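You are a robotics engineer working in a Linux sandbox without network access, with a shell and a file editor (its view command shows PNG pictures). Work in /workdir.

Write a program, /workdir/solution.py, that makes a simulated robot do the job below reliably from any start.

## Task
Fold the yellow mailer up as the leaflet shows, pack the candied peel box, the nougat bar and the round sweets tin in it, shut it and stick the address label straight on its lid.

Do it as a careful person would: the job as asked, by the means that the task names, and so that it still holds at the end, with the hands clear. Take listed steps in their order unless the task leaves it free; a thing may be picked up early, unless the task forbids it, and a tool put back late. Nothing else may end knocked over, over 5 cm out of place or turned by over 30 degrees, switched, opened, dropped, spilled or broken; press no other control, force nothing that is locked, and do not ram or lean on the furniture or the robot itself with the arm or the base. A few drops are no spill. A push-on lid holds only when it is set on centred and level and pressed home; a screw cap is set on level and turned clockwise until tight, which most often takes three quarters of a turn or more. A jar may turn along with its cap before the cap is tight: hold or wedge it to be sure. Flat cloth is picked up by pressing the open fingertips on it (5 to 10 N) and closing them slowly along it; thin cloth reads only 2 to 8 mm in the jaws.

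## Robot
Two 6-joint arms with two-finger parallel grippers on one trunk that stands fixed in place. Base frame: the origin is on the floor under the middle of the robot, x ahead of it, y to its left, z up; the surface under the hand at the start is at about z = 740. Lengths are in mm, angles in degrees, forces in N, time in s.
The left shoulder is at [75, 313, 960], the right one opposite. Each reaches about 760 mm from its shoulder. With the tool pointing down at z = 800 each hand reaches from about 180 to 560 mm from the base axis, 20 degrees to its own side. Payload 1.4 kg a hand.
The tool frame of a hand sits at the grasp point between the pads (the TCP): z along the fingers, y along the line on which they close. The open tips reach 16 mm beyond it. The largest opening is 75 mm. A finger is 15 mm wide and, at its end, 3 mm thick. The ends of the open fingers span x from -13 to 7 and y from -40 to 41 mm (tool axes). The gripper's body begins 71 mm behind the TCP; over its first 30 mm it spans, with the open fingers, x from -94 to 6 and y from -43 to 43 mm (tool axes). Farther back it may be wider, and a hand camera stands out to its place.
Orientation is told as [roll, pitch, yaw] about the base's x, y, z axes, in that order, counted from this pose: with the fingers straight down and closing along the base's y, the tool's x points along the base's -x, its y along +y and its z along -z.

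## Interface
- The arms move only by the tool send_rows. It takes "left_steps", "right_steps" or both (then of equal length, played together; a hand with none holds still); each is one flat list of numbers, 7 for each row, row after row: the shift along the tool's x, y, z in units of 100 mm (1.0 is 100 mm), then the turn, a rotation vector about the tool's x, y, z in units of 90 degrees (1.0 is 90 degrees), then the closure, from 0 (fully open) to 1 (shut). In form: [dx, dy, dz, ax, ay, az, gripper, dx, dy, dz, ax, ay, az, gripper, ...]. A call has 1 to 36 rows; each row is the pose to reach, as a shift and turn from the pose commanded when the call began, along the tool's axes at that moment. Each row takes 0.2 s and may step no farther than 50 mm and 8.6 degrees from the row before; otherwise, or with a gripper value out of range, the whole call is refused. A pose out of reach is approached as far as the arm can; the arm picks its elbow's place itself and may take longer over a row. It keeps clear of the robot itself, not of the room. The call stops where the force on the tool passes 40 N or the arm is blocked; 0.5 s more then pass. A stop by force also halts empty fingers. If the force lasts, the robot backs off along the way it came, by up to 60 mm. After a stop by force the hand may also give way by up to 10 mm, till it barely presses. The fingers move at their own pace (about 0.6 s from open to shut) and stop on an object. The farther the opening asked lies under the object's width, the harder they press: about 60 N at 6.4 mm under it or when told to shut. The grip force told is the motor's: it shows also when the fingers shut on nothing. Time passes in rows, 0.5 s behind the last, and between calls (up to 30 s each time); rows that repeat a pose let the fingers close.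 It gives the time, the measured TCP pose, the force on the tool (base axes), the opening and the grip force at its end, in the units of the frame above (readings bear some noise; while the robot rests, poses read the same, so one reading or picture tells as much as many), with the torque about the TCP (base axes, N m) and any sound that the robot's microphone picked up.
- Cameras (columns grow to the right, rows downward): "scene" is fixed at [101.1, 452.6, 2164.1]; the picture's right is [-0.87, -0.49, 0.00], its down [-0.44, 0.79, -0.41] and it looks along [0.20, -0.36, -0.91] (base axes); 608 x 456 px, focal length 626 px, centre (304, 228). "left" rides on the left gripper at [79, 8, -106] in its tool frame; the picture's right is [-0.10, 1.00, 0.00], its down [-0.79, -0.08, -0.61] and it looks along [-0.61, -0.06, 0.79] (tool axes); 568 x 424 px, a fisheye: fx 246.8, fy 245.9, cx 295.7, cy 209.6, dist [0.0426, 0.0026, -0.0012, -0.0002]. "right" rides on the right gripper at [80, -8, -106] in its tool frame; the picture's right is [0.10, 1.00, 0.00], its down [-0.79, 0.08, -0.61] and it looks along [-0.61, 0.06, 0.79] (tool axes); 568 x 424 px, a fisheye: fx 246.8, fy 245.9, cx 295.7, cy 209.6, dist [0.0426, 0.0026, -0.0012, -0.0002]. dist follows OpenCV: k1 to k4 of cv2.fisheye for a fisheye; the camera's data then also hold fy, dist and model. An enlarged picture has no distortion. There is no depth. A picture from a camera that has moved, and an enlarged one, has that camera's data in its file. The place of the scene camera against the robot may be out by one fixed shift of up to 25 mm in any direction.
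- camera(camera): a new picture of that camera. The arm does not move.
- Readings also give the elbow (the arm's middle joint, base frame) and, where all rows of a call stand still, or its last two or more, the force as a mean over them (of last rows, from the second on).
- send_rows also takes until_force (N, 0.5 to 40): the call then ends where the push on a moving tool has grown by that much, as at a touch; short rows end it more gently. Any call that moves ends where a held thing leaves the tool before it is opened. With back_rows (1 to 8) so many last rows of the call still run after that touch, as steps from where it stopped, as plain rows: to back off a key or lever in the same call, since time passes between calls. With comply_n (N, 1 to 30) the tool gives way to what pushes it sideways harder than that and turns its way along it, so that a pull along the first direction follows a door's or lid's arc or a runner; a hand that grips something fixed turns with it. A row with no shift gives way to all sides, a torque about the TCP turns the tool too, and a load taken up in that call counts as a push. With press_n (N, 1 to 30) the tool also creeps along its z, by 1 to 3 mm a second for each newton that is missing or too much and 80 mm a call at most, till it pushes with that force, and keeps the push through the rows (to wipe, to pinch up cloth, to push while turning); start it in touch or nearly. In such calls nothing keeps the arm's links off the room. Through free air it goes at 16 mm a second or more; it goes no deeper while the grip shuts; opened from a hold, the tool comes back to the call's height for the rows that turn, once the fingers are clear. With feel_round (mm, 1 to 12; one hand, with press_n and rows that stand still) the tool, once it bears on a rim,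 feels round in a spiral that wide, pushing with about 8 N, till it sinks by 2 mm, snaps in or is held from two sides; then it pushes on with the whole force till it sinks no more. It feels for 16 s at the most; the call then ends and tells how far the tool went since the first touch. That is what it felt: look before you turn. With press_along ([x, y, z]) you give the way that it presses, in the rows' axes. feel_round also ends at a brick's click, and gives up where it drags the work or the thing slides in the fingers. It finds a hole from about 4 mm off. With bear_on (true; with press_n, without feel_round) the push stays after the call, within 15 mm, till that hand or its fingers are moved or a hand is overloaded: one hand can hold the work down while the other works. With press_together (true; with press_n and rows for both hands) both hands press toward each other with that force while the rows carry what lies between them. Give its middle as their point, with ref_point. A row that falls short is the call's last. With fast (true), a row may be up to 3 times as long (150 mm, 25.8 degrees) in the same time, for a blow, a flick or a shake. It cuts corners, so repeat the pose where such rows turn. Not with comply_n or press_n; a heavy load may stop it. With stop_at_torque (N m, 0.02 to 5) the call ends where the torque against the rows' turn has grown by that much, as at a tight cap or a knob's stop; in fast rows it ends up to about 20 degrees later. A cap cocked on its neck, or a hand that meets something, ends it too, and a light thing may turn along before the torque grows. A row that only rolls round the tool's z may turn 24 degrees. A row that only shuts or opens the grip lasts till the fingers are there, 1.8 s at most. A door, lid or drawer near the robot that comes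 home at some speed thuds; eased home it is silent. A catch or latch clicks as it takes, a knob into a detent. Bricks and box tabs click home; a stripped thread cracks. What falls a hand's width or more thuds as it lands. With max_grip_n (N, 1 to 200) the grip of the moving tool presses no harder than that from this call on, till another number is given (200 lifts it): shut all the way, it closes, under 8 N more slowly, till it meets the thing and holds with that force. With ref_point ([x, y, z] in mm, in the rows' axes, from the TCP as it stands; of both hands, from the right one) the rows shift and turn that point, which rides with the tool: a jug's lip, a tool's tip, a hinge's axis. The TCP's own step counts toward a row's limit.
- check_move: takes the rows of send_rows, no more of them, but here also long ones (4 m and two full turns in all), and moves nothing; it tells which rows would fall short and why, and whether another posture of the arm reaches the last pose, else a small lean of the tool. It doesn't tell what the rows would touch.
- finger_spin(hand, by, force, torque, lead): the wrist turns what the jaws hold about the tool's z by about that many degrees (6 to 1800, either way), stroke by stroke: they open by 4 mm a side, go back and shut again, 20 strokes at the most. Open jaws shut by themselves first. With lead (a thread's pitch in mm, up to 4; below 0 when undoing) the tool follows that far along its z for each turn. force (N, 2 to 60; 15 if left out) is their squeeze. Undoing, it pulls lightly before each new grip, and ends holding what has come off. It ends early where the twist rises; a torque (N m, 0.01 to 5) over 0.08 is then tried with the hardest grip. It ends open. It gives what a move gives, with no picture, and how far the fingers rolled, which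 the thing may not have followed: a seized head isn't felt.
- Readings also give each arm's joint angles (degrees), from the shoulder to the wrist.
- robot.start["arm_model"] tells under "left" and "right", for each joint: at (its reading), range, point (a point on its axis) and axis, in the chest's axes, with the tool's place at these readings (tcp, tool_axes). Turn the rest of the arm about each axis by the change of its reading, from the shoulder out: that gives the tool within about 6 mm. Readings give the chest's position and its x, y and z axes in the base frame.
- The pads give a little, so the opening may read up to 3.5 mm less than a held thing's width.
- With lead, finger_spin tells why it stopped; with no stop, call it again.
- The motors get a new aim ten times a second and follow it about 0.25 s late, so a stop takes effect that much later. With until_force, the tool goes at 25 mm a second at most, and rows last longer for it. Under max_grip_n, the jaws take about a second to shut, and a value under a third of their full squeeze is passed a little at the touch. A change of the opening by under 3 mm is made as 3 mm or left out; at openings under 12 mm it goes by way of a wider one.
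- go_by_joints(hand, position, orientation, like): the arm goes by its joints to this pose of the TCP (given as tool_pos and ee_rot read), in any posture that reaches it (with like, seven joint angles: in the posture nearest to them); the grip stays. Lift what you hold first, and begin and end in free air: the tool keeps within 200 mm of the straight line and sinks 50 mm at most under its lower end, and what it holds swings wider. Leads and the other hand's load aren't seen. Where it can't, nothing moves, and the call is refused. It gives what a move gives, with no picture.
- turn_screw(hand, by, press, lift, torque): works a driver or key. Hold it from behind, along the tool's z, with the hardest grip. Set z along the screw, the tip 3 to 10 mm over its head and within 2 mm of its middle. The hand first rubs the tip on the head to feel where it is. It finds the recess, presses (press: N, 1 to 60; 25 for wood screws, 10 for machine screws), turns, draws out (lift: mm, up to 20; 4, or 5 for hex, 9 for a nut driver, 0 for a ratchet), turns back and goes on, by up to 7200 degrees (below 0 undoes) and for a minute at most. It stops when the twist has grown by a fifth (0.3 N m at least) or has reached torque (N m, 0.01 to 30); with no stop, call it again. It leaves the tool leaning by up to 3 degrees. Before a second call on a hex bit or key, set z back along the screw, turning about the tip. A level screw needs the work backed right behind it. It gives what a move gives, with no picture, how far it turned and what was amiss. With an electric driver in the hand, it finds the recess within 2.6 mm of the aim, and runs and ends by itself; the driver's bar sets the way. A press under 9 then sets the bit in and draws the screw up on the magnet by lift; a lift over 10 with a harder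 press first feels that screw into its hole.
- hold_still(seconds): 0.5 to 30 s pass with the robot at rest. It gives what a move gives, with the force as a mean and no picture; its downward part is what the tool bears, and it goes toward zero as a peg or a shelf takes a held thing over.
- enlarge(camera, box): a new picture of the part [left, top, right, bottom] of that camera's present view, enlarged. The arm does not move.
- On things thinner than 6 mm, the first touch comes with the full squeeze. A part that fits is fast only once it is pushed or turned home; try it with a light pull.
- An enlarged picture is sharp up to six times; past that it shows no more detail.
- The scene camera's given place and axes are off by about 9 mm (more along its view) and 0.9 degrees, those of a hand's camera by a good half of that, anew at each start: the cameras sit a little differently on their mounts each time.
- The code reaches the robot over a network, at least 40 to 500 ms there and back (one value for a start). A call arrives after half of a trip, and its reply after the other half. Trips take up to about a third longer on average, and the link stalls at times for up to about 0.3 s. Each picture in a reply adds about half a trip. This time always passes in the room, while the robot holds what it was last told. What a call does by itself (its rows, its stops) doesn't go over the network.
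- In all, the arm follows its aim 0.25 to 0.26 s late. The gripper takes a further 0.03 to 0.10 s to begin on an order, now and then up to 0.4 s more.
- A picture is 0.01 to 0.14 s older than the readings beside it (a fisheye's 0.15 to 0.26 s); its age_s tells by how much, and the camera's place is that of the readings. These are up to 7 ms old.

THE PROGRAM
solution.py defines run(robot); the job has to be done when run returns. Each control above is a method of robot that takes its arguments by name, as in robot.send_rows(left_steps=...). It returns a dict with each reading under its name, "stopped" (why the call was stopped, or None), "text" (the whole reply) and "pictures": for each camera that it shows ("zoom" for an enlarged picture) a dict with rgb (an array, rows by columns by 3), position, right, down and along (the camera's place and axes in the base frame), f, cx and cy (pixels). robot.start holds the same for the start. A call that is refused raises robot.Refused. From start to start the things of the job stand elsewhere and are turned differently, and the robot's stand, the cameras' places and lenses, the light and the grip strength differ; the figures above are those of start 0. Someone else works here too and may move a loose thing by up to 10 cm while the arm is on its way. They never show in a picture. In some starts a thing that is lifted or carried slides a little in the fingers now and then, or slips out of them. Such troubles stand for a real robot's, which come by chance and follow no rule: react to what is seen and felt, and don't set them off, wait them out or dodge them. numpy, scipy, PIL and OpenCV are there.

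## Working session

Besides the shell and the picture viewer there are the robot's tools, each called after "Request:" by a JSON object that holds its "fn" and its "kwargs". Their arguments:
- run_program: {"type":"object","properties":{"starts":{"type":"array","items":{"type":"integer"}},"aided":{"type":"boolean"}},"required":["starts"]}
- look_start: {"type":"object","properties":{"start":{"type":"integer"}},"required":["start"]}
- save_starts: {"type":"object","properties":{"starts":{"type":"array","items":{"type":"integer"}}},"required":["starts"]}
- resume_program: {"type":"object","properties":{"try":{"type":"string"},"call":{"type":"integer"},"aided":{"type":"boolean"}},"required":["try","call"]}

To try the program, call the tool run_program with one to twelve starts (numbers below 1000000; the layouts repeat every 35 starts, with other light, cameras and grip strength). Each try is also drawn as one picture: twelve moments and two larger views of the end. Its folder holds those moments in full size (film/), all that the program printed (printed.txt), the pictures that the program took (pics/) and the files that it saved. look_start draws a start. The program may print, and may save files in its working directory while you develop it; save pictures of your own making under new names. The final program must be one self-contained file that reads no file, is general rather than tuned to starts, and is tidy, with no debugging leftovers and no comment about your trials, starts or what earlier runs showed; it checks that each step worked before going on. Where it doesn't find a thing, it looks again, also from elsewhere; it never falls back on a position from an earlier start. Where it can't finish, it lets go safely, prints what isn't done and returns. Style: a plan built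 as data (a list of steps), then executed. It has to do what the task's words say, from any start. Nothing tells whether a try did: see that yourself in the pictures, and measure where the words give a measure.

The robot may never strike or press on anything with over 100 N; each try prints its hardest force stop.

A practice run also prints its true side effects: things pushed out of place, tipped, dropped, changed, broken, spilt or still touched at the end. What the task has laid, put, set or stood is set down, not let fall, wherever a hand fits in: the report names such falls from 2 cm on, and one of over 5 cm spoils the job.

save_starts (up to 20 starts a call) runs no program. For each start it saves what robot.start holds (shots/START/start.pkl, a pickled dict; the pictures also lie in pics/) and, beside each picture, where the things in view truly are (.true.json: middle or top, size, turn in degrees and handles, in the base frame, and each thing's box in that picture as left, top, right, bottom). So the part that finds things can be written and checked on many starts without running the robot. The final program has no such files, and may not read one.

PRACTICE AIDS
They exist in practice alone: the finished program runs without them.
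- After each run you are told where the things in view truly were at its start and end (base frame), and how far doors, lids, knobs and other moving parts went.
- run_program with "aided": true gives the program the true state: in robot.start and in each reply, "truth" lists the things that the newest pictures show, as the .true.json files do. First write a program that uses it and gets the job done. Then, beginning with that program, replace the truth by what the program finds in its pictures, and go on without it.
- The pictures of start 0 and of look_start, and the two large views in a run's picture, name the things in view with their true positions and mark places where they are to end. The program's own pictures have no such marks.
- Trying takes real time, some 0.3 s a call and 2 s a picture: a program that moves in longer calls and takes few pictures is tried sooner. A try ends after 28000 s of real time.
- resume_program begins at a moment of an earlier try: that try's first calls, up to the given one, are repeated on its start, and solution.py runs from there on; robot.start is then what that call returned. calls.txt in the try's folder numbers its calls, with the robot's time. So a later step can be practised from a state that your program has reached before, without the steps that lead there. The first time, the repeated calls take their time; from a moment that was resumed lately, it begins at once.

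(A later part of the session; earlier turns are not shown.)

```bash
cd /workdir && sed -n 1080,1620p final.py
```

```text
    for lost in (False, True, True):
        state.update(angles)
        if lost:
            locate(rig, 115, {})
        before = rig.mailer.pose
        share, shown = locate(rig, 20, {name: span for name, (_, span) in guesses.items()})
        rig.box = rig.mailer.pose
        shift = distance(before, rig.box)[0]
        if share > 0.7 and (shift < 24 if shown > 0.2 else shift < 7 and not lost):
            return state
    raise Trouble('the mailer is not to be seen')


def placed(rig, ways):
    """Waypoints given in the mailer's frame, in the base frame."""
    ways = [w if isinstance(w, Way) else Way(w) for w in ways]
    return [w._replace(pose=rig.box @ w.pose, force=rig.box[:3, :3] @ np.array(w.force, float)) for w in ways]


def go(rig, side, ways, speed=70, settle=0, **options):
    rig.move(speed, settle, options, **{HAND[side]: placed(rig, ways)})


def raised(T, height):
    return rigid(p=[0, 0, height]) @ T


def moved(T, u=0., v=0., z=0.):
    return rigid(p=[u, v, z]) @ T


def travel(rig, side, poses, gap):
    route = rig.route(HAND[side], *(rig.box @ T for T in poses))
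    rig.reach(220, 45, {'max_grip_n': 40}, **{HAND[side]: [Way(P, gap=gap) for P in route]})


def travel_both(rig, pose):
    """Bring both hands, shut, near `pose(side)`."""
    for arm in rig.arm.values():
        arm.point = TIP
    rig.reach(220, 45, **{hand: [Way(P, gap=0) for P in rig.route(hand, rig.box @ pose(side))]
                          for side, hand in HAND.items()})


def both(rig, ways):
    return {hand: placed(rig, ways(side)) for side, hand in HAND.items()}


def fly(rig, side, pose, gap, height=60, within=1.5, out=0, via=()):
    """Go through free air to a pose in the mailer's frame, coming in from `height` above it and `out` to the side."""
    travel(rig, side, [*via, moved(pose, side * out, 0, height)], gap)
    rig.reach(110, within, **{HAND[side]: rig.box @ pose})


def leave(rig, side, height=70, out=30):
    arm = rig.arm[HAND[side]]
    rig.move(120, **{arm.hand: [arm.goal, rigid(p=rig.box[:3, 0] * side * out + UP * height) @ arm.goal]})


def park(rig, *sides):
    rig.move(250, **{HAND[side]: rig.route(HAND[side], park_pose(HAND[side])) for side in sides})


def room(rig, side, poses):
    return min(rig.arm[HAND[side]].margin(rig.box @ T) for T in poses)


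def hold_base(rig, side, force=22):
    """Press the base on the table with both fingertips."""
    arm = rig.arm[HAND[side]]
    arm.point = np.array([6, 0, 16.])
    at = lambda z: hand_pose([side * 50, 4, z], [side, 0, 0], side * 35, -7, arm.point)
    fly(rig, side, at(22), 30, 70, 2.5, 0, [moved(at(22), side * 130, -15, 90)])
    go(rig, side, [at(1), Way(at(1), -force * UP)], 30)


def let_go_base(rig, side):
    T = inv(rig.box) @ rig.arm[HAND[side]].goal
    go(rig, side, [T, moved(T, 0, 0, 15), moved(T, side * 40, -5, 90), moved(T, side * 150, -20, 110)], 120)
    park(rig, side)


def hold_flap(rig, side, v=0, force=24):
    """Press the flat side wall on the table, clear of all that the front and back walls sweep."""
    rig.arm[HAND[side]].point = TIP
    at = lambda z: aim([side * 155, v, z], side, 28)
    fly(rig, side, at(28), 0, within=2.5)
    go(rig, side, [at(3), Way(at(3), -force * UP)], 30)


def slide(rig, path, at, push):
    """Slide the mailer through these poses between the shut fingers of both hands. `at(side, off, z)` is a hand's pose
    `off` the mailer and `z` higher, and `push(side)` its push."""
    def closing_in(side):
        return [at(side, 7, 0), Way(at(side, 7, 0), push(side) * UP), Way(at(side, 0, 0), push(side))]
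    travel_both(rig, lambda side: at(side, 9, 90))
    rig.reach(110, 2.5, **both(rig, lambda side: [at(side, 7, 18)]))
    rig.move(28, 1, **both(rig, closing_in))
    paths = {}
    for side, hand in HAND.items():
        poses = [T @ at(side, 0, 0) for T in (rig.box, between(rig.box, path[0], 0.2), *path)]
        ahead = np.diff([T[:3, 3] for T in poses], axis=0)
        paths[hand] = [Way(T, (T @ inv(at(side, 0, 0)))[:3, :3] @ push(side)
                           + (0.3 - 0.3 * push(side)[2]) * d / max(np.linalg.norm(d), 2))
                       for T, d in zip(poses[1:], ahead)]
    rig.move(45, 2, **paths)
    rig.box = rig.mailer.pose = path[-1]
    rig.move(1, 3, **both(rig, lambda side: [Way(at(side, 0, 0.8), push(side) * [0.4, 0.4, 0])]))
    rig.move(90, **both(rig, lambda side: [at(side, 5, 1), at(side, 12, 40), at(side, 12, 100)]))
    park(rig, 1, -1)


def within(value, low, high):
    return np.clip(value, low, high) if low < high else (low + high) / 2


def slide_blank(rig, target):
    """Slide the flat blank by two of its inner corners, and keep it within the room for folding on the way."""
    low = min(rig.right + 8, apply(target, BLANK)[:, 1].min())
    far, high = np.maximum([rig.far, rig.left - 8], apply(target, BLANK).max(0)[:2])
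    path = [moved(T, min(far - x.max(), 0), within(0, low - y.min(), high - y.max()))
            for T in (between(rig.box, target, t) for t in (0.05, 0.25, 0.5, 0.75, 1))
            for x, y, _ in [apply(T, BLANK).T]]

    def corner(way):
        return lambda side, off, z: hand_pose([side * (143.5 + off), way * side * (57.5 + off), z], [side, 0, 0])

    def merit(way):
        spare = min(rig.arm[HAND[side]].margin(T @ corner(way)(side, 9, z))
                    for side in HAND for z in (0, 90) for T in (rig.box, target))
        return min(spare, 12) - way * untwist(inv(rig.box) @ target)[5] / 100
    way = max((1, -1), key=merit)
    slide(rig, path, corner(way), lambda side: np.array([-side * 2.2, -way * side * 1.2, -3]))


def peel(rig, mirrors, pivot, out, straight, squeeze, weight, shove, top):
    """Raise a flat flap: one fingertip holds the card at the crease, the other finger's pad takes the flap's edge
    along. The places are given for the mailer's right half, and `mirrors` tells which halves will do. The hand does it
    that can lean farthest."""
    def pose(mirror, lean, z=CARD):
        way, edge = np.array([mirror * out[0], out[1], 0.]), np.array([mirror * straight[0], straight[1], 0.])
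        inner = np.array([0, -(OPEN / 2 + 1.2) * np.sign(np.cross(-UP, edge) @ way), 16])
        return hand_pose([mirror * pivot[0], pivot[1], z], edge, *(-lean * way[:2]), inner), inner, way
    spare = {(lean, s, m): room(rig, s, [pose(m, -2)[0], pose(m, lean)[0]])
             for s in HAND for m in mirrors if s == m or len(mirrors) == 1 for lean in range(20, top + 1, 5)}
    top, side, mirror = max(spare, key=lambda how: how[0] + 100 * min(spare[how] - 7, 0)
                            + spare[how] / 100 + 6 * how[1] * how[2])
    arm, at = rig.arm[HAND[side]], lambda lean, z=CARD: pose(mirror, lean, z)[0]
    _, inner, way = pose(mirror, 0)
    push = -weight * UP - shove * way
    arm.point = inner * [1, 0.4, 1]
    travel(rig, side, [moved(at(5, 90), *-35 * way), moved(at(0, 45), *-20 * way)], OPEN)
    rig.reach(90, 1, **{arm.hand: rig.box @ at(-2, 22)})
    go(rig, side, [Way(at(-2), -2 * UP), Way(at(-2), 0.7 * push)], 30, 1)
    go(rig, side, [Way(at(-2), push, 0)], 30, 4, max_grip_n=squeeze)
    arm.point = inner
    for lean in (-0.5, 1, 3):       # slowly, for the outer finger only gets to the edge once it comes free of the table
        go(rig, side, [Way(at(lean), push)], 6, 1)
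    top = top if arm.width > 55 else 10
    go(rig, side, [Way(at(lean), push) for lean in np.linspace(5, top, 6)], 45, 2 if top > 45 else 25)
    held = top > 10 and arm.width > 45
    go(rig, side, [Way(at(top), 0.6 * push), Way(at(top), 0.6 * push, OPEN)], 40, 2)
    go(rig, side, [at(top, 5), at(top - 3, 30), at(max(top - 15, 20), 80)], 120)
    park(rig, side)
    return held


def polar(angle, r):
    return r * np.cos(np.radians(angle)), r * np.sin(np.radians(angle))


def back_wall_pose(side, angle, azimuth=0.):
    """The shut fingers behind the lid: at first under its far corner, and once it is upright with their tips on its
    face."""
    along = np.interp(angle, [15, 50, 90, 130, 145], [178, 164, 146, 118, 102])
    behind = np.interp(angle, [15, 50, 90, 130], [40, 31, 7, 6])
    (a, b), (c, d) = polar(angle, along), polar(angle - 90, behind)
    tip = [side * np.interp(angle, [15, 35], [50, 38]), 54 + a + c + np.interp(angle, [15, 75], [17, 0]), b + d + 1.4]
    return aim(tip, side, np.interp(angle, [15, 35, 100, 160], [42, 50, 50, 35]),
               np.interp(angle, [30, 75], [azimuth, 0]), np.interp(angle, [110, 160], [0, 50]))


def under_lid_pose(side, azimuth, u, z):
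    return aim([side * u, 251, z], side, 40, azimuth)


def choose_back_wall_hand(rig):
    """Which hand gets under the lid's far corner, and how far it has to lean toward the robot for that."""
    return max(((side, azimuth) for azimuth in (-30, -38, -46) for side in (-1, 1)),
               key=lambda how: min(12, room(rig, how[0], [under_lid_pose(*how, 86, 104), under_lid_pose(*how, 60, 8)])))


def fold_back_wall(rig, side, azimuth, top=147):
    arm = rig.arm[HAND[side]]
    arm.point = TIP
    at = lambda u, z: under_lid_pose(side, azimuth, u, z)
    way = lambda a: Way(back_wall_pose(side, a, azimuth), (0, *polar(a + 90, 1.5)))
    fly(rig, side, at(86, 9), 0, 95, 2.5)
    go(rig, side, [at(60, 8)], 50)
    go(rig, side, [way(a) for a in (20, 28, 35, 50, 60, 70, 80, 90, 100, 110, 120, 130, 138, top)], 80, 2)
    rig.wait(25)
    back = [back_wall_pose(side, a) for a in (138, 125, 110, 95)]
    go(rig, side, back + [aim([side * 60, 85, 150], side, 50), aim([side * 168, 95, 170], side, 35)], 110)


def front_wall_way(side, angle):
    """The outer finger's pad on the front wall's edge, and from upright on its tip on the wall's face."""
    v, z = np.array([np.interp(angle, [8, 20, 40, 60, 90, 120, 150, 170], row) for row in
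                     ([-126, -122, -110, -90, -57, -27, -5, 2], [2.5, 13, 35, 51, 56, 52, 32, 12])])
    gap = np.interp(angle, [110, 150], [36, 14])
    return Way(hand_pose([-side * 35, v, z], [side, 0, 0], side * 28,
                         np.interp(angle, [0, 90], [-18, -12]), [6, side * gap / 2, 16]), gap=gap)


def fold_front_wall(rig, side, start, top=145):
    arm = rig.arm[HAND[side]]
    arm.point = np.array([6, side * 18, 16.])
    first = front_wall_way(side, start)
    fly(rig, side, moved(first.pose, 0, -14, max(6 - apply(first.pose, arm.point)[2], 0)), first.gap, 70, 2)
    go(rig, side, [front_wall_way(side, a)._replace(force=(0, *polar(90 - a, 2.5)) if a > 45 else (0, 2, 1.5))
                   for a in (start, 40, 60, 90, 120, top) if a >= start], 50, 2)
    rig.wait(25)
    go(rig, side, [front_wall_way(side, a) for a in (120, 90)] + [moved(front_wall_way(side, 90).pose, 0, -25, 30)], 90)
    leave(rig, side, 50, 60)


def push_away(rig, x):
    """Push the blank away from the robot by the raised ends of its side walls."""
    at = lambda side, v, z: hand_pose([side * 224, v, z], [side, 0, 0])
    far = x - rig.box[0, 3]
    travel_both(rig, lambda side: at(side, -64, 90))
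    rig.reach(110, 1.5, **both(rig, lambda side: [at(side, -64, 7)]))
    rig.move(50, 2, **both(rig, lambda side: [at(side, far - 53, 7)]))
    rig.move(120, **both(rig, lambda side: [at(side, far - 62, 12), at(side, far - 66, 110)]))
    rig.mailer.state['x'] = x
    rig.box = rig.mailer.pose


def ear_pose(side, end, wall, angle, off=0.):
    """The shut fingertips on the outer face of an ear that stands at this angle to its wall."""
    (c, s), (a, b) = polar(wall, 1), polar(angle, 1)
    up, inward, out = np.array([0, end * c, s]), np.array([0, -end * s, c]), np.array([side, 0, 0])
    height = np.interp(angle, [100, 150], [26 if end > 0 else 17, 18])
    radius = np.interp(angle, [0, 50, 110, 150], [32, 28, 31, 35] if end > 0 else [38, 37, 34, 33])
    tip = ([side * 84.9, end * 54, 1.4] + height * up
           + radius * (a * out + b * inward) + (6.5 + off) * (b * out - a * inward))
    turns = [0, 0, -12, -25, -35, -42] if end > 0 else [-5, -9, -14, -18, -18, -18]
    return aim(tip, side, 50 - off / 2, np.interp(angle, [0, 30, 60, 90, 120, 150], turns))


def bend(rig, side, pose, axis, angles, force):
    """Sweep a flap round its crease. The push turns with the flap, and is made up for what the fingertip lags. Tells
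    whether it got round."""
    arm, size = rig.arm[HAND[side]], np.linalg.norm(force)
    ahead = lambda angle: rot(axis, angle) @ force / np.linalg.norm(force)
    for first, last in zip(angles, angles[1:]):
        part, way = np.linspace(first, last, 3), rig.box[:3, :3] @ ahead(last)
        for _ in range(7):
            go(rig, side, [Way(pose(a), size * ahead(a)) for a in part], 60, 2)
            lag = arm.lag @ way
            if abs(lag) > 6:
                size = np.clip(size + 0.7 * lag / (way @ arm.softness @ way), 1.5, 10)
            if lag < 6:
                break
            part = part[-1:]
    return lag < 15


def fold_ear(rig, side, end, top=158):
    """Sweep an ear round with the shut fingers, far enough for it to stay square to its wall."""
    arm = rig.arm[HAND[side]]
    arm.point = TIP
    wall = rig.mailer.state['B' if end > 0 else 'F']
    at = lambda angle, off=0.: ear_pose(side, end, wall + np.interp(angle, [0, 60, 130], [3, 3, -7]), angle, off)
    fly(rig, side, moved(at(0, 14), side * 28, 0, 30), 0, 60, 4)
    rig.reach(90, 2.5, **{arm.hand: rig.box @ at(0, 14)})
    swept = bend(rig, side, at, (0, 0, -side * end), (0, 40, 80, 120, top), (0, -1.5 * end, 0))
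    rig.wait(2)
    go(rig, side, [at(a) for a in (140, 120, 100, 80)]
       + [aim([side * 125, end * 5, 50], side, 50, -15), aim([side * 175, 0, 85], side, 50, -5)], 110)
    return swept


def set_upright(rig, side):
    """Push the back and front walls upright again, after their ears have drawn them outward."""
    arm, state = rig.arm[HAND[side]], rig.mailer.state
    arm.point = TIP
    back = lambda u, v: aim([side * u, v, 100], side, np.interp(u, [90, 180], [50, 36]),
                            np.interp(v, [62, 130], [4, -16]) - np.interp(u, [90, 180], [0, 12]))
    front = lambda v: hand_pose([side * 55, v, 55], [side, 0, 0], side * 28, -14)
    far = 86 + 100 / np.tan(np.radians(state['B']))
    fly(rig, side, back(160, far), 0, 0, 8, 15, [back(185, 60)])
    go(rig, side, [back(66, far), Way(back(66, far - 20), (0, -1, 0)), Way(back(66, 57), (0, -1, 0))], 70, 3)
    go(rig, side, [back(66, 95), back(165, 100), back(188, 90), back(188, -20)], 120)
    far = -80 - 55 / np.tan(np.radians(state['F']))
    fly(rig, side, front(far), 0, 45, 6, 90)
    go(rig, side, [Way(front(far + 15), (0, 1, 0)), Way(front(-56), (0, 1, 0))], 70, 3)
    go(rig, side, [front(-85), moved(front(-90), side * 60, 0, 45), moved(front(-60), side * 160, 0, 45)], 120)


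# The way round a side wall: the inner fingertip's u, v and z, the hand's lean and the jaws' opening.
ROLL_PATH = [(247, -4, 7, 20, 0), (235, -4, 7, 20, 0), (220, -4, 20, 28, 0), (192, -4, 43, 42, 0),
             (161, -6, 76, 46, 20), (120, -11, 104, 48, 60), (85, -15, 112, 48, 75), (62, -16, 107, 48, 75),
             (46, -16, 96, 42, 73), (39, -16, 75, 30, 65), (44, -12, 52, 15, 54), (56, -6, 36, 5, 39),
             (70, -4, 29, 0, 23)]


def roll_way(side, u, v, z, lean, gap):
    return Way(hand_pose([side * u, v, z], [0, -1, 0], side * lean,
                         np.interp(u, [120, 220], [-30, -20]), [0, side * gap / 2, 16]), gap=gap)


def roll_side(rig, side):
    """Raise a side wall, roll its inner wall over the ears and pinch the tabs toward their slots."""
    arm = rig.arm[HAND[side]]
    arm.point = TIP
    ways = [roll_way(side, *p) for p in ROLL_PATH]
    fly(rig, side, ways[0].pose, 0, 70, 1.5)
    steps = np.diff(np.array(ROLL_PATH)[:, :3], axis=0) * [side, 0, 1]
    ways = [way._replace(force=1.2 * d / np.linalg.norm(d)) for way, d in zip(ways[1:], steps)]
    for part in (ways[:5], ways[5:7]):
        go(rig, side, part, 60, 1)
    for nearer in (0, 9, 16):       # where the hand catches on the lid's edge, it goes back and passes farther from it
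        for first, last, shift in ((6, 9, nearer), (9, 10, nearer / 2), (10, 12, 0)):
            go(rig, side, [way._replace(pose=moved(way.pose, 0, -shift)) for way in ways[first:last]], 60, 1)
            if np.linalg.norm(arm.lag) > 21:
                go(rig, side, [Way(way.pose, gap=way.gap) for way in ways[last - 1:5:-1]], 60)
                break
        else:
            return
    raise Trouble('a side wall does not roll over')


PALM = np.array([6, 0, -60.])


def wall_pose(side, z, lean=0.):
    """The jaws astride a side wall, with the edge of the palm at this height; `lean` swings the fingertips outward."""
    return hand_pose([side * 84.5, -41, z], [0, -1, 0], -side * lean, -27, PALM)


def press_wall(rig, side, force, gap=None, rows=0, lean=0., **options):
    go(rig, side, [Way(wall_pose(side, 77, lean), -force * UP, gap)], 30, rows, **options)


def lock_wall(rig, side):
    """Press the rolled wall's top with the palm, while the jaws guide its tabs over their slots; tells whether they
    clicked."""
    clicks, arm = rig.clicks, rig.arm[HAND[side]]
    arm.point = PALM
    go(rig, side, [Way(wall_pose(side, 88), gap=15), Way(wall_pose(side, 77), -3 * UP)], 30)
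    for wanted, play in ((31, 0.8), (33, 0.4), (34, 1.2), (34, 0.7)):
        press_wall(rig, side, 3, 0, 8, max_grip_n=20)
        if (arm.width > 13
            or np.linalg.norm(arm.lag) > 18):      # the tabs have jammed on the base: pinch them from lower down
            press_wall(rig, side, 14, arm.width + 10, 3)
            press_wall(rig, side, 1, 0, 10, max_grip_n=35)
            press_wall(rig, side, 3, 0, 3, max_grip_n=20)
        tight = arm.width
        if tight > 24 or np.linalg.norm(arm.lag) > 25:
            return False
        press_wall(rig, side, 3, 14, 1)
        press_wall(rig, side, 3, tight + play, 4)
        press_wall(rig, side, 20)
        force = wanted - 2
        for gap in [tight + play] * 4 + [13, 13, tight, tight, 13, 13, 0, 0, 13, 13]:
            if rig.clicks == clicks:
                press_wall(rig, side, force, gap, 5)
                force = np.clip(force + 0.6 * (wanted - np.linalg.norm(rig.reply[arm.hand + '_force'])),
                                wanted - 6, wanted + 3)
        if rig.clicks > clicks:
            press_wall(rig, side, force, 13, 25)
        press_wall(rig, side, 3)
        if rig.clicks > clicks:
            return True
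    return False


def drag(rig, side, target):
    """From astride a locked side wall: grip it and slide the box to this pose."""
    go(rig, side, [Way(wall_pose(side, 76), gap=0)], 30, 5, max_grip_n=20)
    rig.box = rig.mailer.pose = target
    rig.reach(60, 3, **{HAND[side]: rig.box @ wall_pose(side, 76)})


def let_go_wall(rig, side):
    go(rig, side, [wall_pose(side, 77)], 30)
    go(rig, side, [Way(wall_pose(side, 78), gap=34)], 30, 2)
    go(rig, side, [wall_pose(side, 110), moved(wall_pose(side, 165), 0, -15)], 110)
    park(rig, side)


# ---- Packing ----

LIKE, SURE = 0.58, 0.83        # the likeness from which on a thing counts as seen, and as needing no further look


def around(middle, half, z):
    return [(middle[0] + a * half, middle[1] + b * half, z) for a in (-1, 1) for b in (-1, 1)]


def looks(rig, thing):
    return [thing, *fallen(thing)] if thing.name in rig.missed else [thing]


def look_closely(rig, thing, pose):
    half = max(np.abs(thing.patches[0][1]).max(), 75) + 15
    view = rig.zoom(around(pose[:2, 3], half, pose[2, 3]))
    return max((fit_thing(view, look, pose) for look in looks(rig, thing)), key=lambda fit: fit[1])


def find(rig, thing, side):
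    """The pose of a thing's top on this side of the table. Where it isn't seen well, the arm there moves out of the
    way, and at last looks itself."""
    hand, middle, sights = HAND[side], (430, -350 * side), {}
    for camera, *how in [('scene', 35), ('scene', -65), (hand, -30, 70, 15), (hand, 10, 70, 15), (hand, 35)]:
        rig.move(250, 3, **{hand: rig.route(hand, swung(hand, *how))})
        view = rig.zoom(around(middle, 260, TABLE), 0) if camera == 'scene' else rig.look(hand)
        pose, likeness = recognise(view, looks(rig, thing), middle, 350)
        if camera == 'scene' and hiding(hand, swung(hand, *how), view.pose[:3, 3], pose[None, :3, 3]):
            continue
        if camera == 'scene' and likeness > LIKE - 0.15:
            pose, likeness = look_closely(rig, thing, pose)
        sights[likeness] = pose
        if likeness > SURE:
            break
    if max(sights) < LIKE:
        raise Trouble(f'the {thing.name} is not to be seen')
    return sights[max(sights)]


# How a thing is packed: its width in the jaws, the turns at which they fit on it, how far from its middle they take it,
# and where its foot goes in the mailer.
Good = namedtuple('Good', 'thing width turns ahead place')
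SWEETS_TIN = Good(TIN, 53, range(0, 360, 15), 0, flat_pose(35, -5, -90, CARD + 3) @ rigid(rot([1, 0, 0], 8)))
PEEL_BOX = Good(PEEL, 50, (0, 180), 12, flat_pose(-28, 10, -90, CARD) @ rigid(rot([1, 0, 0], -2)))
NOUGAT_BAR = Good(NOUGAT, 34, (0, 180), 0, flat_pose(3, -6, 180, CARD + 17) @ rigid(rot([1, 0, 0], -5)))


def holding_pose(good, z=0.):
    """The hand on a thing that is `z` above where it stands; it leans so that its fingers go into the mailer."""
    return hand_pose([good.ahead, 0, 6.5 + z], [1, 0, 0], 28)


def carrying_poses(good):
    """Where the hand passes on its way into the open mailer: clear of the lid's wing, over the side wall, and over the
    thing's place."""
    T = good.place @ holding_pose(good)
    tip = apply(T, TIP)
    return [moved(T, *(at - tip)) for at in ((-215, -20, 115), (tip[0], -17, 112), (tip[0], -8, 96))]


def in_mailer(rig, pose):
    return bool(np.all(np.abs(apply(inv(rig.mailer.pose), pose[:3, 3])[:2]) < [66, 42]))


def holds(rig, good):
    return abs(rig.arm['left'].width - good.width + 1) < 5


def hover_look(rig, thing, pose, least):
    """Where the left hand's camera sees a thing that is near this pose; None if it isn't there."""
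    rig.wait(0.5)
    view, yaw = rig.look('left'), int(untwist(pose)[5])
    pose, likeness = recognise(view, looks(rig, thing), pose[:2, 3], 90, range(yaw - 12, yaw + 13, 6), 6)
    return pose if likeness > least else None


def pick_up(rig, good, pose):
    """Look at a thing from above, feel for what it stands on, and lift it; tells whether the jaws have it."""
    arm, thing, gap = rig.arm['left'], good.thing, min(good.width + 22, OPEN)
    foot = lambda turn: pose @ flat_pose(0, 0, turn, -thing.depth)

    def spare(turn):
        poses = [foot(turn) @ holding_pose(good, z) for z in (0, 100)]
        free = min(min(arm.margin(T), clearance(T, gap, rig.mailer.pose, (-140, -56, 0), (140, 60, 245)))
                   for T in poses)
        return min(free, 22) - 4 * foot(turn)[0, 0]
    turn = max(good.turns, key=spare)
    rig.box, arm.point = foot(turn), TIP
    fly(rig, -1, holding_pose(good, 60), gap, 40, 3)
    pose = hover_look(rig, thing, pose, LIKE - 0.08)
    if pose is not None:
        rig.box = foot(turn)
        rig.reach(70, 1.5, left=[rig.box @ holding_pose(good, z) for z in (40, 24)])
        again = hover_look(rig, thing, pose, LIKE)
        pose = pose if again is None or np.linalg.norm((again - pose)[:2, 3]) < 22 else None
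    if pose is not None:
        go(rig, -1, [Way(holding_pose(good, -4), -3 * UP)], 30, 3)
        rig.box = raised(rig.box, apply(inv(rig.box), arm.tip)[2] - 3)
        go(rig, -1, [holding_pose(good)], 30, 2)
        go(rig, -1, [Way(holding_pose(good), gap=0)], 30, 6, max_grip_n=5)
        if not holds(rig, good):
            go(rig, -1, [Way(holding_pose(good), gap=OPEN)], 30, 3)
    go(rig, -1, [holding_pose(good, 30), holding_pose(good, 100)], 80)
    return arm.gap == 0 and holds(rig, good)


def put_in(rig, good):
    """Carry a thing over the mailer's wall, set it down inside and let go; tells whether it was felt to get there."""
    arm, arrived = rig.arm['left'], False
    at = lambda z: raised(good.place @ holding_pose(good), z)
    beside, *over = carrying_poses(good)
    rig.box = rig.mailer.pose
    rig.move(160, left=rig.route('left', rig.box @ beside))
    if holds(rig, good):
        see(rig)
        rig.reach(110, 1.5, left=[rig.box @ T for T in over])
        if holds(rig, good):
            go(rig, -1, [at(14)], 55, 1)
            go(rig, -1, [Way(at(-1), -2 * UP)], 25, 3)
            sunk = np.clip((inv(rig.box) @ arm.pose - at(0))[2, 3], -4, 20)
            go(rig, -1, [at(sunk)], 25)
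            arrived = holds(rig, good) and sunk < 15
            go(rig, -1, [Way(at(sunk), gap=good.width + 7)], 25, 4)
            go(rig, -1, [at(30 + sunk)], 35)
        go(rig, -1, [*over[::-1], beside], 110)
    go(rig, -1, [Way(beside, gap=OPEN)])
    return arrived


def is_packed(rig, good, arrived):
    """Whether a thing is seen in the mailer; where the walls or other things hide it, what the hand felt decides."""
    park(rig, -1)
    see(rig)
    top = good.place[2, 3] + good.thing.depth
    inside = [lying_on(look, CARD_COLOUR)._replace(top=top) for look in looks(rig, good.thing)]
    pose, likeness = recognise(rig.zoom(around(rig.box[:2, 3], 100, TABLE + 20)), inside, rig.box[:2, 3], 100)
    return in_mailer(rig, pose) if likeness > LIKE - 0.15 * arrived else arrived


def pack(rig, good):
    pose = find(rig, good.thing, -1)
    if in_mailer(rig, pose):
        return True
    lifted = pick_up(rig, good, pose)
    arrived = lifted and put_in(rig, good)
    if not arrived:
        rig.missed.add(good.thing.name)
    return lifted and is_packed(rig, good, arrived)
```

```bash
cd /workdir && sed -n 1620,2000p final.py
```

```text
# ---- Shutting the lid ----

LID_HINGE = np.array([54, 74.35])      # v and z of the lid's crease
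LID = 102.6                            # from there to the tuck's crease
LID_PRINT = rectangle(-70.5, 70.5, 132.3, 224.3)


def radial(angle, along, off=0.):
    """A step in v and z: along a panel that leans by this angle toward the robot, and off its outer face."""
    c, s = polar(angle, 1)
    return np.array([off * c - along * s, along * c + off * s])


def lid_grip_pose(side, back=0.):
    """The jaws on the upright lid, reaching in over a flat wing."""
    return hand_pose([side * 60, 54, 140], [0, 0, 1], side * 66) @ rigid(p=[0, 0, -back])


def has_card(rig, side):
    return 1.2 < rig.arm[HAND[side]].width < 8


def hold_lid(rig, side):
    rig.arm[HAND[side]].point = TIP
    fly(rig, side, lid_grip_pose(side, 85), 50, 40, 3)
    rig.reach(80, 2, **{HAND[side]: rig.box @ lid_grip_pose(side)})
    go(rig, side, [Way(lid_grip_pose(side), gap=0)], 30, 5, max_grip_n=35)


def bend_lid_back(rig, side, angle):
    hinge = rigid(p=[0, *LID_HINGE])
    go(rig, side, [Way(hinge @ rigid(rot([1, 0, 0], -angle)) @ inv(hinge) @ lid_grip_pose(side), (0, 2, 0))], 30)
    rig.wait(12)
    go(rig, side, [lid_grip_pose(side)], 30)


def let_go_lid(rig, side):
    go(rig, side, [Way(lid_grip_pose(side), gap=30)], 30, 2)
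    go(rig, side, [lid_grip_pose(side, 100)], 100)
    park(rig, side)


def squeeze_flap(rig, side, at, gaps, seconds):
    """With one finger behind the lid and the other on a flap, narrow the jaws and let the fold set."""
    go(rig, side, [Way(at(g), gap=g) for g in np.linspace(*gaps, 4)], 25, 2, max_grip_n=30)
    rig.wait(seconds)


def wing_hand(side, u, v, y):
    """The jaws across the upright lid, reaching in from the side; `y` tells which point between them goes to u and
    v."""
    return aim([side * u, v, 132], side, 55, 4, 82, [0, side * y, 16])


def fold_wing(rig, side, gap=20, seconds=6):
    arm, wide = rig.arm[HAND[side]], 58
    at = lambda a, off=0.: wing_hand(side, *(np.add([76.6, 54], polar(-a, 41)) + polar(90 - a, 4.5 + off)),
                                     -wide / 2 - 1.2)
    arm.point = np.array([0, -side * (wide / 2 + 1.2), 16])
    fly(rig, side, moved(at(0, 14), side * 40), wide, 10, 4, 20)
    rig.reach(90, 2.5, **{arm.hand: rig.box @ at(0, 14)})
    swept = bend(rig, side, at, (0, 0, -side), (0, 30, 60, 90, 125), (0, -2.3, 0))
    squeeze_flap(rig, side, lambda g: wing_hand(side, np.interp(g, [20, 40], [42, 48]), 56.5, g / 2),
                 (40, gap), seconds)
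    go(rig, side,
       [Way(wing_hand(side, u, 60, g / 2), gap=g) for u, g in ((48, 44), (80, 48), (125, 48), (185, 48))], 80)
    return swept


def tuck_hand(side, v, z, y, lean=0.):
    """The jaws across the lid, reaching down on it; `y` tells which point between them goes to v and z."""
    return hand_pose([-side * 10, v, z], [side, 0, 0], side * 40, lean, [0, -side * y, 16])


def fold_tuck(rig, side, gap=47, seconds=6, depth=20):
    """Fold the tuck no farther than it needs to get in: it has to spring against the front wall to keep the lid
    shut."""
    arm, ridge = rig.arm[HAND[side]], LID_HINGE + [0, LID]
    wide = 60
    at = lambda a, off=0.: tuck_hand(side, *ridge + radial(a, np.interp(a, [50, 100], [54, 47]), 4 + off),
                                     -wide / 2 - 1.2, np.interp(a, [0, 60], [-3, 0]))
    arm.point = np.array([0, side * (wide / 2 + 1.2), 16])
    fly(rig, side, at(0, 14), wide, 5, 2.5, 100)
    swept = bend(rig, side, at, (1, 0, 0), (0, 25, 50, 75, 102), (0, -4.2, 0))
    squeeze_flap(rig, side, lambda g: tuck_hand(side, 56.5, ridge[1] - depth, g / 2), (gap + 6, gap), seconds)
    go(rig, side, [Way(tuck_hand(side, 60, z, g / 2), gap=g) for z, g in ((160, 54), (185, 54), (228, 54))], 80)
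    leave(rig, side, 0, 150)
    return swept


def sticks_out(rig, flap, angle):
    """Whether there is card where only this flap would be if it lay flat, rather than folded to that angle."""
    box = rig.mailer
    flat, folded = {**box.state, flap: 0}, {**box.state, flap: angle}
    view = rig.zoom(np.vstack(box.corners(flat)))
    beyond = box.silhouette(view, flat) > cv2.dilate(box.silhouette(view, folded), np.ones((15, 15)))
    votes = yellow_votes(view, rig.split)[beyond]
    return np.sum(votes > 0) > 2 * np.sum(votes < 0) + 150


def front_grip_pose(side, back=0.):
    return hand_pose([side * (18 + back / 3), -54, 36 + back], [side, 0, 0], side * 25, -min(back / 3, 12))


def hold_front(rig, side):
    """Grip the front wall and hold the box down by it."""
    rig.arm[HAND[side]].point = TIP
    fly(rig, side, front_grip_pose(side, 50), 24, 5, 1.5, 60, [moved(front_grip_pose(side, 50), side * 140, -15, 30)])
    go(rig, side, [front_grip_pose(side, 30), front_grip_pose(side)], 70, 1)
    go(rig, side, [Way(front_grip_pose(side), gap=0)], 30, 5, max_grip_n=30)
    go(rig, side, [Way(front_grip_pose(side), -8 * UP)], 30)


def let_go_front(rig, side):
    go(rig, side, [front_grip_pose(side)], 30)
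    go(rig, side, [Way(front_grip_pose(side), gap=24)], 30, 2)
    go(rig, side, [front_grip_pose(side, 30), front_grip_pose(side, 55),
                   moved(front_grip_pose(side, 60), side * 130, -15, 10)], 100)
    park(rig, side)


def wall_top_pose(side, z):
    return aim([side * 83.5, -5, z], side, 38)


def hold_wall_top(rig, side):
    """Hold the box down with the shut fingertips on a side wall, outside of all that the lid sweeps."""
    rig.arm[HAND[side]].point = TIP
    fly(rig, side, wall_top_pose(side, 90), 0, 15, 1, 50)
    go(rig, side, [wall_top_pose(side, 77), Way(wall_top_pose(side, 77), (-side * 2.5, 0, -20))], 30)


def lid_way(side, lid, tuck=None, along=70, off=0., gap=OPEN, lean=0., push=0.):
    """One fingertip on the lid at this angle; the other, if an angle is given for the tuck, holds the tuck in."""
    rear, force = LID_HINGE + radial(lid, along, 1.35 + off), radial(lid, 0, -push)
    if tuck:
        span = rear - (LID_HINGE + radial(lid, LID) + radial(lid + tuck, 36, 1.35))
        gap, lean = np.linalg.norm(span), -np.degrees(np.arctan2(span[1], span[0]))
        force = force + radial(lid + tuck, 0, (70 - tuck) / 15)
    return Way(hand_pose([-side * 5, *rear], [side, 0, 0], side * 30, lean, [6, -side * gap / 2, 16]), (0, *force), gap)


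def tip_lid(rig, side, top=62):
    """Bend the lid forward with the shut fingers, so that it stays about half open."""
    arm = rig.arm[HAND[side]]
    arm.point = np.array([6, 0, 16.])
    at = lambda a, off=3., along=84: lid_way(side, a, None, along, off, 0, np.interp(a, [0, 30], [0, -8])).pose
    fly(rig, side, at(0, 16, 120), 0, 0, 3, 110)
    rig.reach(90, 2.5, **{arm.hand: rig.box @ at(0, 16)})
    bend(rig, side, at, (1, 0, 0), (0, 20, 42, top), (0, -2, 0))
    rig.wait(2)
    go(rig, side, [at(45), at(32), raised(at(30), 30)], 80)


def shut_lid(rig, side, tuck=120):
    arm = rig.arm[HAND[side]]
    arm.point = np.array([6, 0, 16.])
    way = lambda *a, **k: lid_way(side, *a, **k)
    travel(rig, side, [raised(way(34, off=6).pose, 50)], OPEN)
    rig.reach(80, 2, **{arm.hand: rig.box @ way(34, off=6).pose})
    go(rig, side, [way(34, gap=60, lean=-3), way(34, 102), way(35, tuck, push=0.8)], 30, 3)
    for a in (44, 53, 62):
        go(rig, side, [way(a, tuck, push=(a - 22) / 16)], 40, 2)
    for a, gap, lean in ((70, 42, -27), (77, 50, -17), (84, 60, -8), (90, 70, -3)):
        go(rig, side, [way(a, gap=gap, lean=lean, push=3.2)], 40, 2)
    go(rig, side, [way(90, gap=70, lean=-3), raised(way(90, gap=70).pose, 70)], 50)


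def presser_pose(side, u, v, z):
    return hand_pose([u, v, z], [side, 0, 0], side * 22, 0)


def press_lid_home(rig, side, force=10):
    at = lambda z: presser_pose(side, 0, -39, 75.7 + z)
    rig.arm[HAND[side]].point = TIP
    fly(rig, side, at(42), 0, 30, 1.5, 60)
    go(rig, side, [at(22), Way(at(0), -2 * UP), Way(at(0), -force * UP)], 30, 4)
    rig.wait(12)
    go(rig, side, [Way(at(0), -2 * UP), at(10), at(45)], 40)


def printed_lid(view, state):
    """The mailer's state with the lid's angle and the place at which the frame printed on the lid lies best on the
    picture."""
    lines = thin_lines(view, 1.6)
    points = np.pad(edge_samples(LID_PRINT, 6.)[0], ((0, 0), (0, 1)))
    shifts = np.array([(x, y, 0) for x in np.arange(-4, 4.1, 0.8) for y in np.arange(-4, 4.1, 0.8)])
    fits = []
    for lid in range(30, 93, 2):
        for yaw in state['yaw'] + np.arange(-2, 2.1, 0.8):
            at = apply(Mailer.frames({**state, 'B': 90.5, 'lid': lid, 'yaw': yaw})['lid'], points)
            scores = view.sample(lines, view.project(at + shifts[:, None])).mean(1)
            fits.append((scores.max(), lid, yaw, *shifts[scores.argmax(), :2]))
    score, lid, yaw, x, y = max(fits)
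    return {**state, 'lid': lid, 'yaw': yaw, 'x': state['x'] + x, 'y': state['y'] + y} if score > 0.2 else state


def see_lid(rig, angle, span):
    see(rig, lid=(angle, span))
    rig.mailer.state = printed_lid(rig.zoom(np.vstack(rig.mailer.corners(rig.mailer.state)), 6), rig.mailer.state)
    rig.box = rig.mailer.pose
    return rig.mailer.state['lid']


# ---- Labelling ----

FEEDER = np.array([(-60, -16, -75), (60, 102, -1)])       # its corners, from the label
LABEL_PLACE = flat_pose(20, 2.7, 0, 75.7)                 # on the shut mailer

# How the jaws lie on the label, and their pitch for taking it and for laying it.
Grip = namedtuple('Grip', 'side turn camera taking laying')


def label_way(grip, pitch, v, z, gap=0):
    """The jaws astride the label's near end, with the tip of the lower finger's pad at this place."""
    R = rot([1, 0, 0], -pitch) @ rot([0, 0, 1], grip.turn)
    return Way(tool_pose([0, v, z] + R @ [0, 0, gap / 2], R @ [0, 1, 0], R @ [grip.camera, 0, 0]), gap=gap)


def taking_ways(grip, pitch):
    """Look, get the lower pad under the overhanging end, bend the end up till it lies on the pad, shut, lift."""
    c, s = polar(pitch, 1)
    wide = max(30, (10 * s + 7) / c)
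    at = lambda bent, off: (-20 - polar(bent, 20)[0] + 10 * c + off * s, polar(bent, 20)[1] - 10 * s + off * c)
    under = at(0, -6)
    return [label_way(grip, pitch, *place) for place in [
        (-56, 14, wide), (-48, under[1], wide), (*under, wide), (*at(0, 1), wide), (*at(pitch / 3, 1), wide),
        (*at(pitch * 2 / 3, 1), wide * 2 / 3), (*at(pitch, 0), 14), at(pitch, 0), (-20, 35), (-20, 90)]]


def laying_ways(grip, pitch):
    """Hover, touch the far end down and sink, leaving the label a little slack; then open and draw the fingers out."""
    free = 73 - grip.taking / 8       # steep jaws take the label deeper
    reach, rise = polar(pitch, free)
    sinking = [(40 - free + short * (free - reach) + slack, height * rise)
               for height, short, slack in ((1, 1, -1), (0.85, 0.69, -1), (0.69, 0.47, 0), (0.42, 0.28, 1.5))]
    v, z = sinking[-1]
    return [label_way(grip, pitch, *at)
            for at in [(39 - reach, rise + 16), *sinking, (v, z - 2, 14), (v - 20, z, 14), (v - 26, z + 14, 14)]]


def choose_grip(rig, label, yaws):
    """The flattest and straightest way for a hand both to take the label and to lay it, and by which of `yaws` to turn
    the mailer for that."""
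    def flattest(grip, ways, pitches, frame, block):
        def cost(pitch):
            poses = [(frame @ way.pose, way.gap) for way in ways(grip, pitch)]
            spare = min(min(rig.arm[HAND[grip.side]].margin(T) - 11, clearance(T, gap, frame, *block) - 4)
                        for T, gap in poses[:2] + poses[-3:])
            return max(pitch, 36 + pitch / 4) + 8 * max(-spare, 0)
        return min((cost(pitch), pitch) for pitch in pitches)
    choices = []
    for grip in (Grip(side, turn, camera, 0, 0) for side, camera in ((1, 1), (1, -1), (-1, -1))
                 for turn in range(-60, 61, 15)):
        taking = flattest(grip, taking_ways, range(24, 73, 6), label, FEEDER)
        for yaw in yaws if taking[0] < 250 else ():
            place = rig.mailer.pose @ flat_pose(0, yaw * 0.7, yaw, 0) @ LABEL_PLACE
            laying = flattest(grip, laying_ways, range(30, 67, 6), place, ((-110, -58, -76), (70, 54, 0)))
            choices.append((taking[0] + laying[0] + grip.turn ** 2 / 100 + 15 * bool(yaw) + yaw / 10,
                            grip._replace(taking=taking[1], laying=laying[1]), yaw))
    if not choices:
        raise Trouble('no hand reaches the label')
    return min(choices)[1:]


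def turn_mailer(rig, target):
    at = lambda side, off, z: aim([side * (92 + 1.5 * off), 0, 35 + 0.7 * z], side, 35, -10 - 10 * side)
    slide(rig, [between(rig.box, target, t) for t in (0.5, 1)], at, lambda side: np.array([-side * 4., 0, 0]))


def take_label(rig, grip, label):
    """Tells whether the label was where it had been seen."""
    arm, ways = rig.arm[HAND[grip.side]], taking_ways(grip, grip.taking)
    rig.box, arm.point = label, TIP
    higher = max(65 - (ways[0].pose @ arm.told_mount)[2, 3], 0)      # the camera has to look down on the label
    fly(rig, grip.side, raised(ways[0].pose, higher), ways[0].gap, max(60 - higher, 10), 2)
    rig.wait(0.5)
    view = rig.look(arm.hand)
    white = whiteness(view, label[:3, 3])
    rig.box, share = max((fit_outline(view, white, label @ rigid(p=[u, v, 0]),
                                      LABEL.patches[1][1], [8, 8, 5, 0, 0, 3], (12, 6, 3, 2))
                          for u in (0, -18, 18) for v in (0, -14, 14)), key=lambda fit: fit[1])
    if share < 0.45:
        leave(rig, grip.side, 60, 0)
        park(rig, grip.side)
        return False
    rig.reach(40, 1, **{arm.hand: [rig.box @ way.pose for way in ways[:2]]})
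    go(rig, grip.side, ways[2:3], 20, 2)
    go(rig, grip.side, ways[3:7], 20, 2)
    go(rig, grip.side, ways[7:8], 20, 6, max_grip_n=20)
    go(rig, grip.side, ways[8:], 35)
    return True


def label_in_hand(rig, grip):
    """How the far end of the label that hangs over its place is shifted and turned from where it should be; None if it
    isn't there."""
    end = rigid(p=[0, 37, 13])
    hanging = rig.box @ end @ rigid(rot([1, 0, 0], -grip.laying - 3)) @ rigid(p=[0, -40, 0])
    view = rig.zoom(around(hanging[:2, 3], 70, hanging[2, 3]))
    pose, share = fit_outline(view, whiteness(view, hanging[:3, 3]), hanging,
                              LABEL.patches[1][1], [6, 6, 2, 4, 1.5, 8], (14, 7, 3, 2))
    seen = inv(rig.box) @ pose @ rigid(p=[0, 40, 0])
    off = flat_pose(*seen[:2, 3], np.degrees(np.arctan2(seen[1, 0], seen[0, 0])), end[2, 3]) @ inv(end)
    return off if share > 0.4 else None


def lay_label(rig, grip, feeder):
    """Tells whether there was a label to lay."""
    side, ways = grip.side, laying_ways(grip, grip.laying)
    at, beside = lambda z: presser_pose(-side, 0, 22, z), presser_pose(-side, -side * 110, 45, 50)
    rig.box = rig.mailer.pose @ LABEL_PLACE
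    rig.arm[HAND[-side]].point = TIP
    fly(rig, side, ways[0].pose, 0, 28, 1)
    off = label_in_hand(rig, grip)
    if off is not None:
        ways = [way._replace(pose=inv(off) @ way.pose) for way in ways]
        rig.reach(40, 1, **{HAND[side]: rig.box @ ways[0].pose})
    elif look_closely(rig, LABEL, feeder)[1] > LIKE + 0.15:
        leave(rig, side, 40, 0)
        park(rig, side)
        return False
    go(rig, side, ways[1:5], 25, 3)
    fly(rig, -side, at(14), 0, 4, 2, 25, [beside])
    go(rig, -side, [at(0), Way(at(0), -6 * UP)], 30, 3)
    go(rig, side, ways[5:6], 25, 3)
    go(rig, side, ways[6:], 25, 2)
    go(rig, -side, [at(0), at(15), beside], 80)
    park(rig, -side)
    go(rig, side, [raised(ways[0].pose, 15)], 80)
    park(rig, side)
    return True


def stick_label(rig):
    label = find(rig, LABEL, 1)
    park(rig, 1)
    see_lid(rig, 90, 3)
    grip, yaw = choose_grip(rig, label, (0, 15, 28))
    if yaw:
        turn_mailer(rig, rig.box @ flat_pose(0, yaw * 0.7, yaw, 0))
        see_lid(rig, 90, 3)
        grip, _ = choose_grip(rig, label, (0,))
    return take_label(rig, grip, label) and lay_label(rig, grip, label)


def label_on_lid(rig):
    if see_lid(rig, 90, 3) < 83:
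        raise Trouble('the lid has come open')
    place, thing = rig.box @ LABEL_PLACE, lying_on(LABEL, CARD_COLOUR)
    view = rig.zoom(around(rig.box[:2, 3], 115, place[2, 3]))
    label, likeness = recognise(view, [thing], rig.box[:2, 3], 115)
    if likeness < LIKE:
        raise Trouble('the label is not to be seen on the lid')
    return label


def press_label(rig):
    rig.box = label_on_lid(rig)
    at = lambda v, z: presser_pose(-1, 0, v, z)
    fly(rig, -1, at(30, 14), 0, 40, 2)
    for v in (30, 10, -10, -30):
        go(rig, -1, [at(v, 14)], 50, 1)
        go(rig, -1, [at(v, 0), Way(at(v, 0), -6 * UP)], 30, 4)
        go(rig, -1, [at(v, 0), at(v, 14)], 50)
    leave(rig, -1, 50, 60)
    park(rig, -1)
    if abs(untwist(inv(label_on_lid(rig)) @ rig.box)[5]) > 10:
        raise Trouble('the label is not straight')
    return True


# ---- The plan ----

NAME = {1: 'r', -1: 'l'}
BOARD = (150, 240)      # the size of the board under the goods


def calibrate_arms(rig):
```

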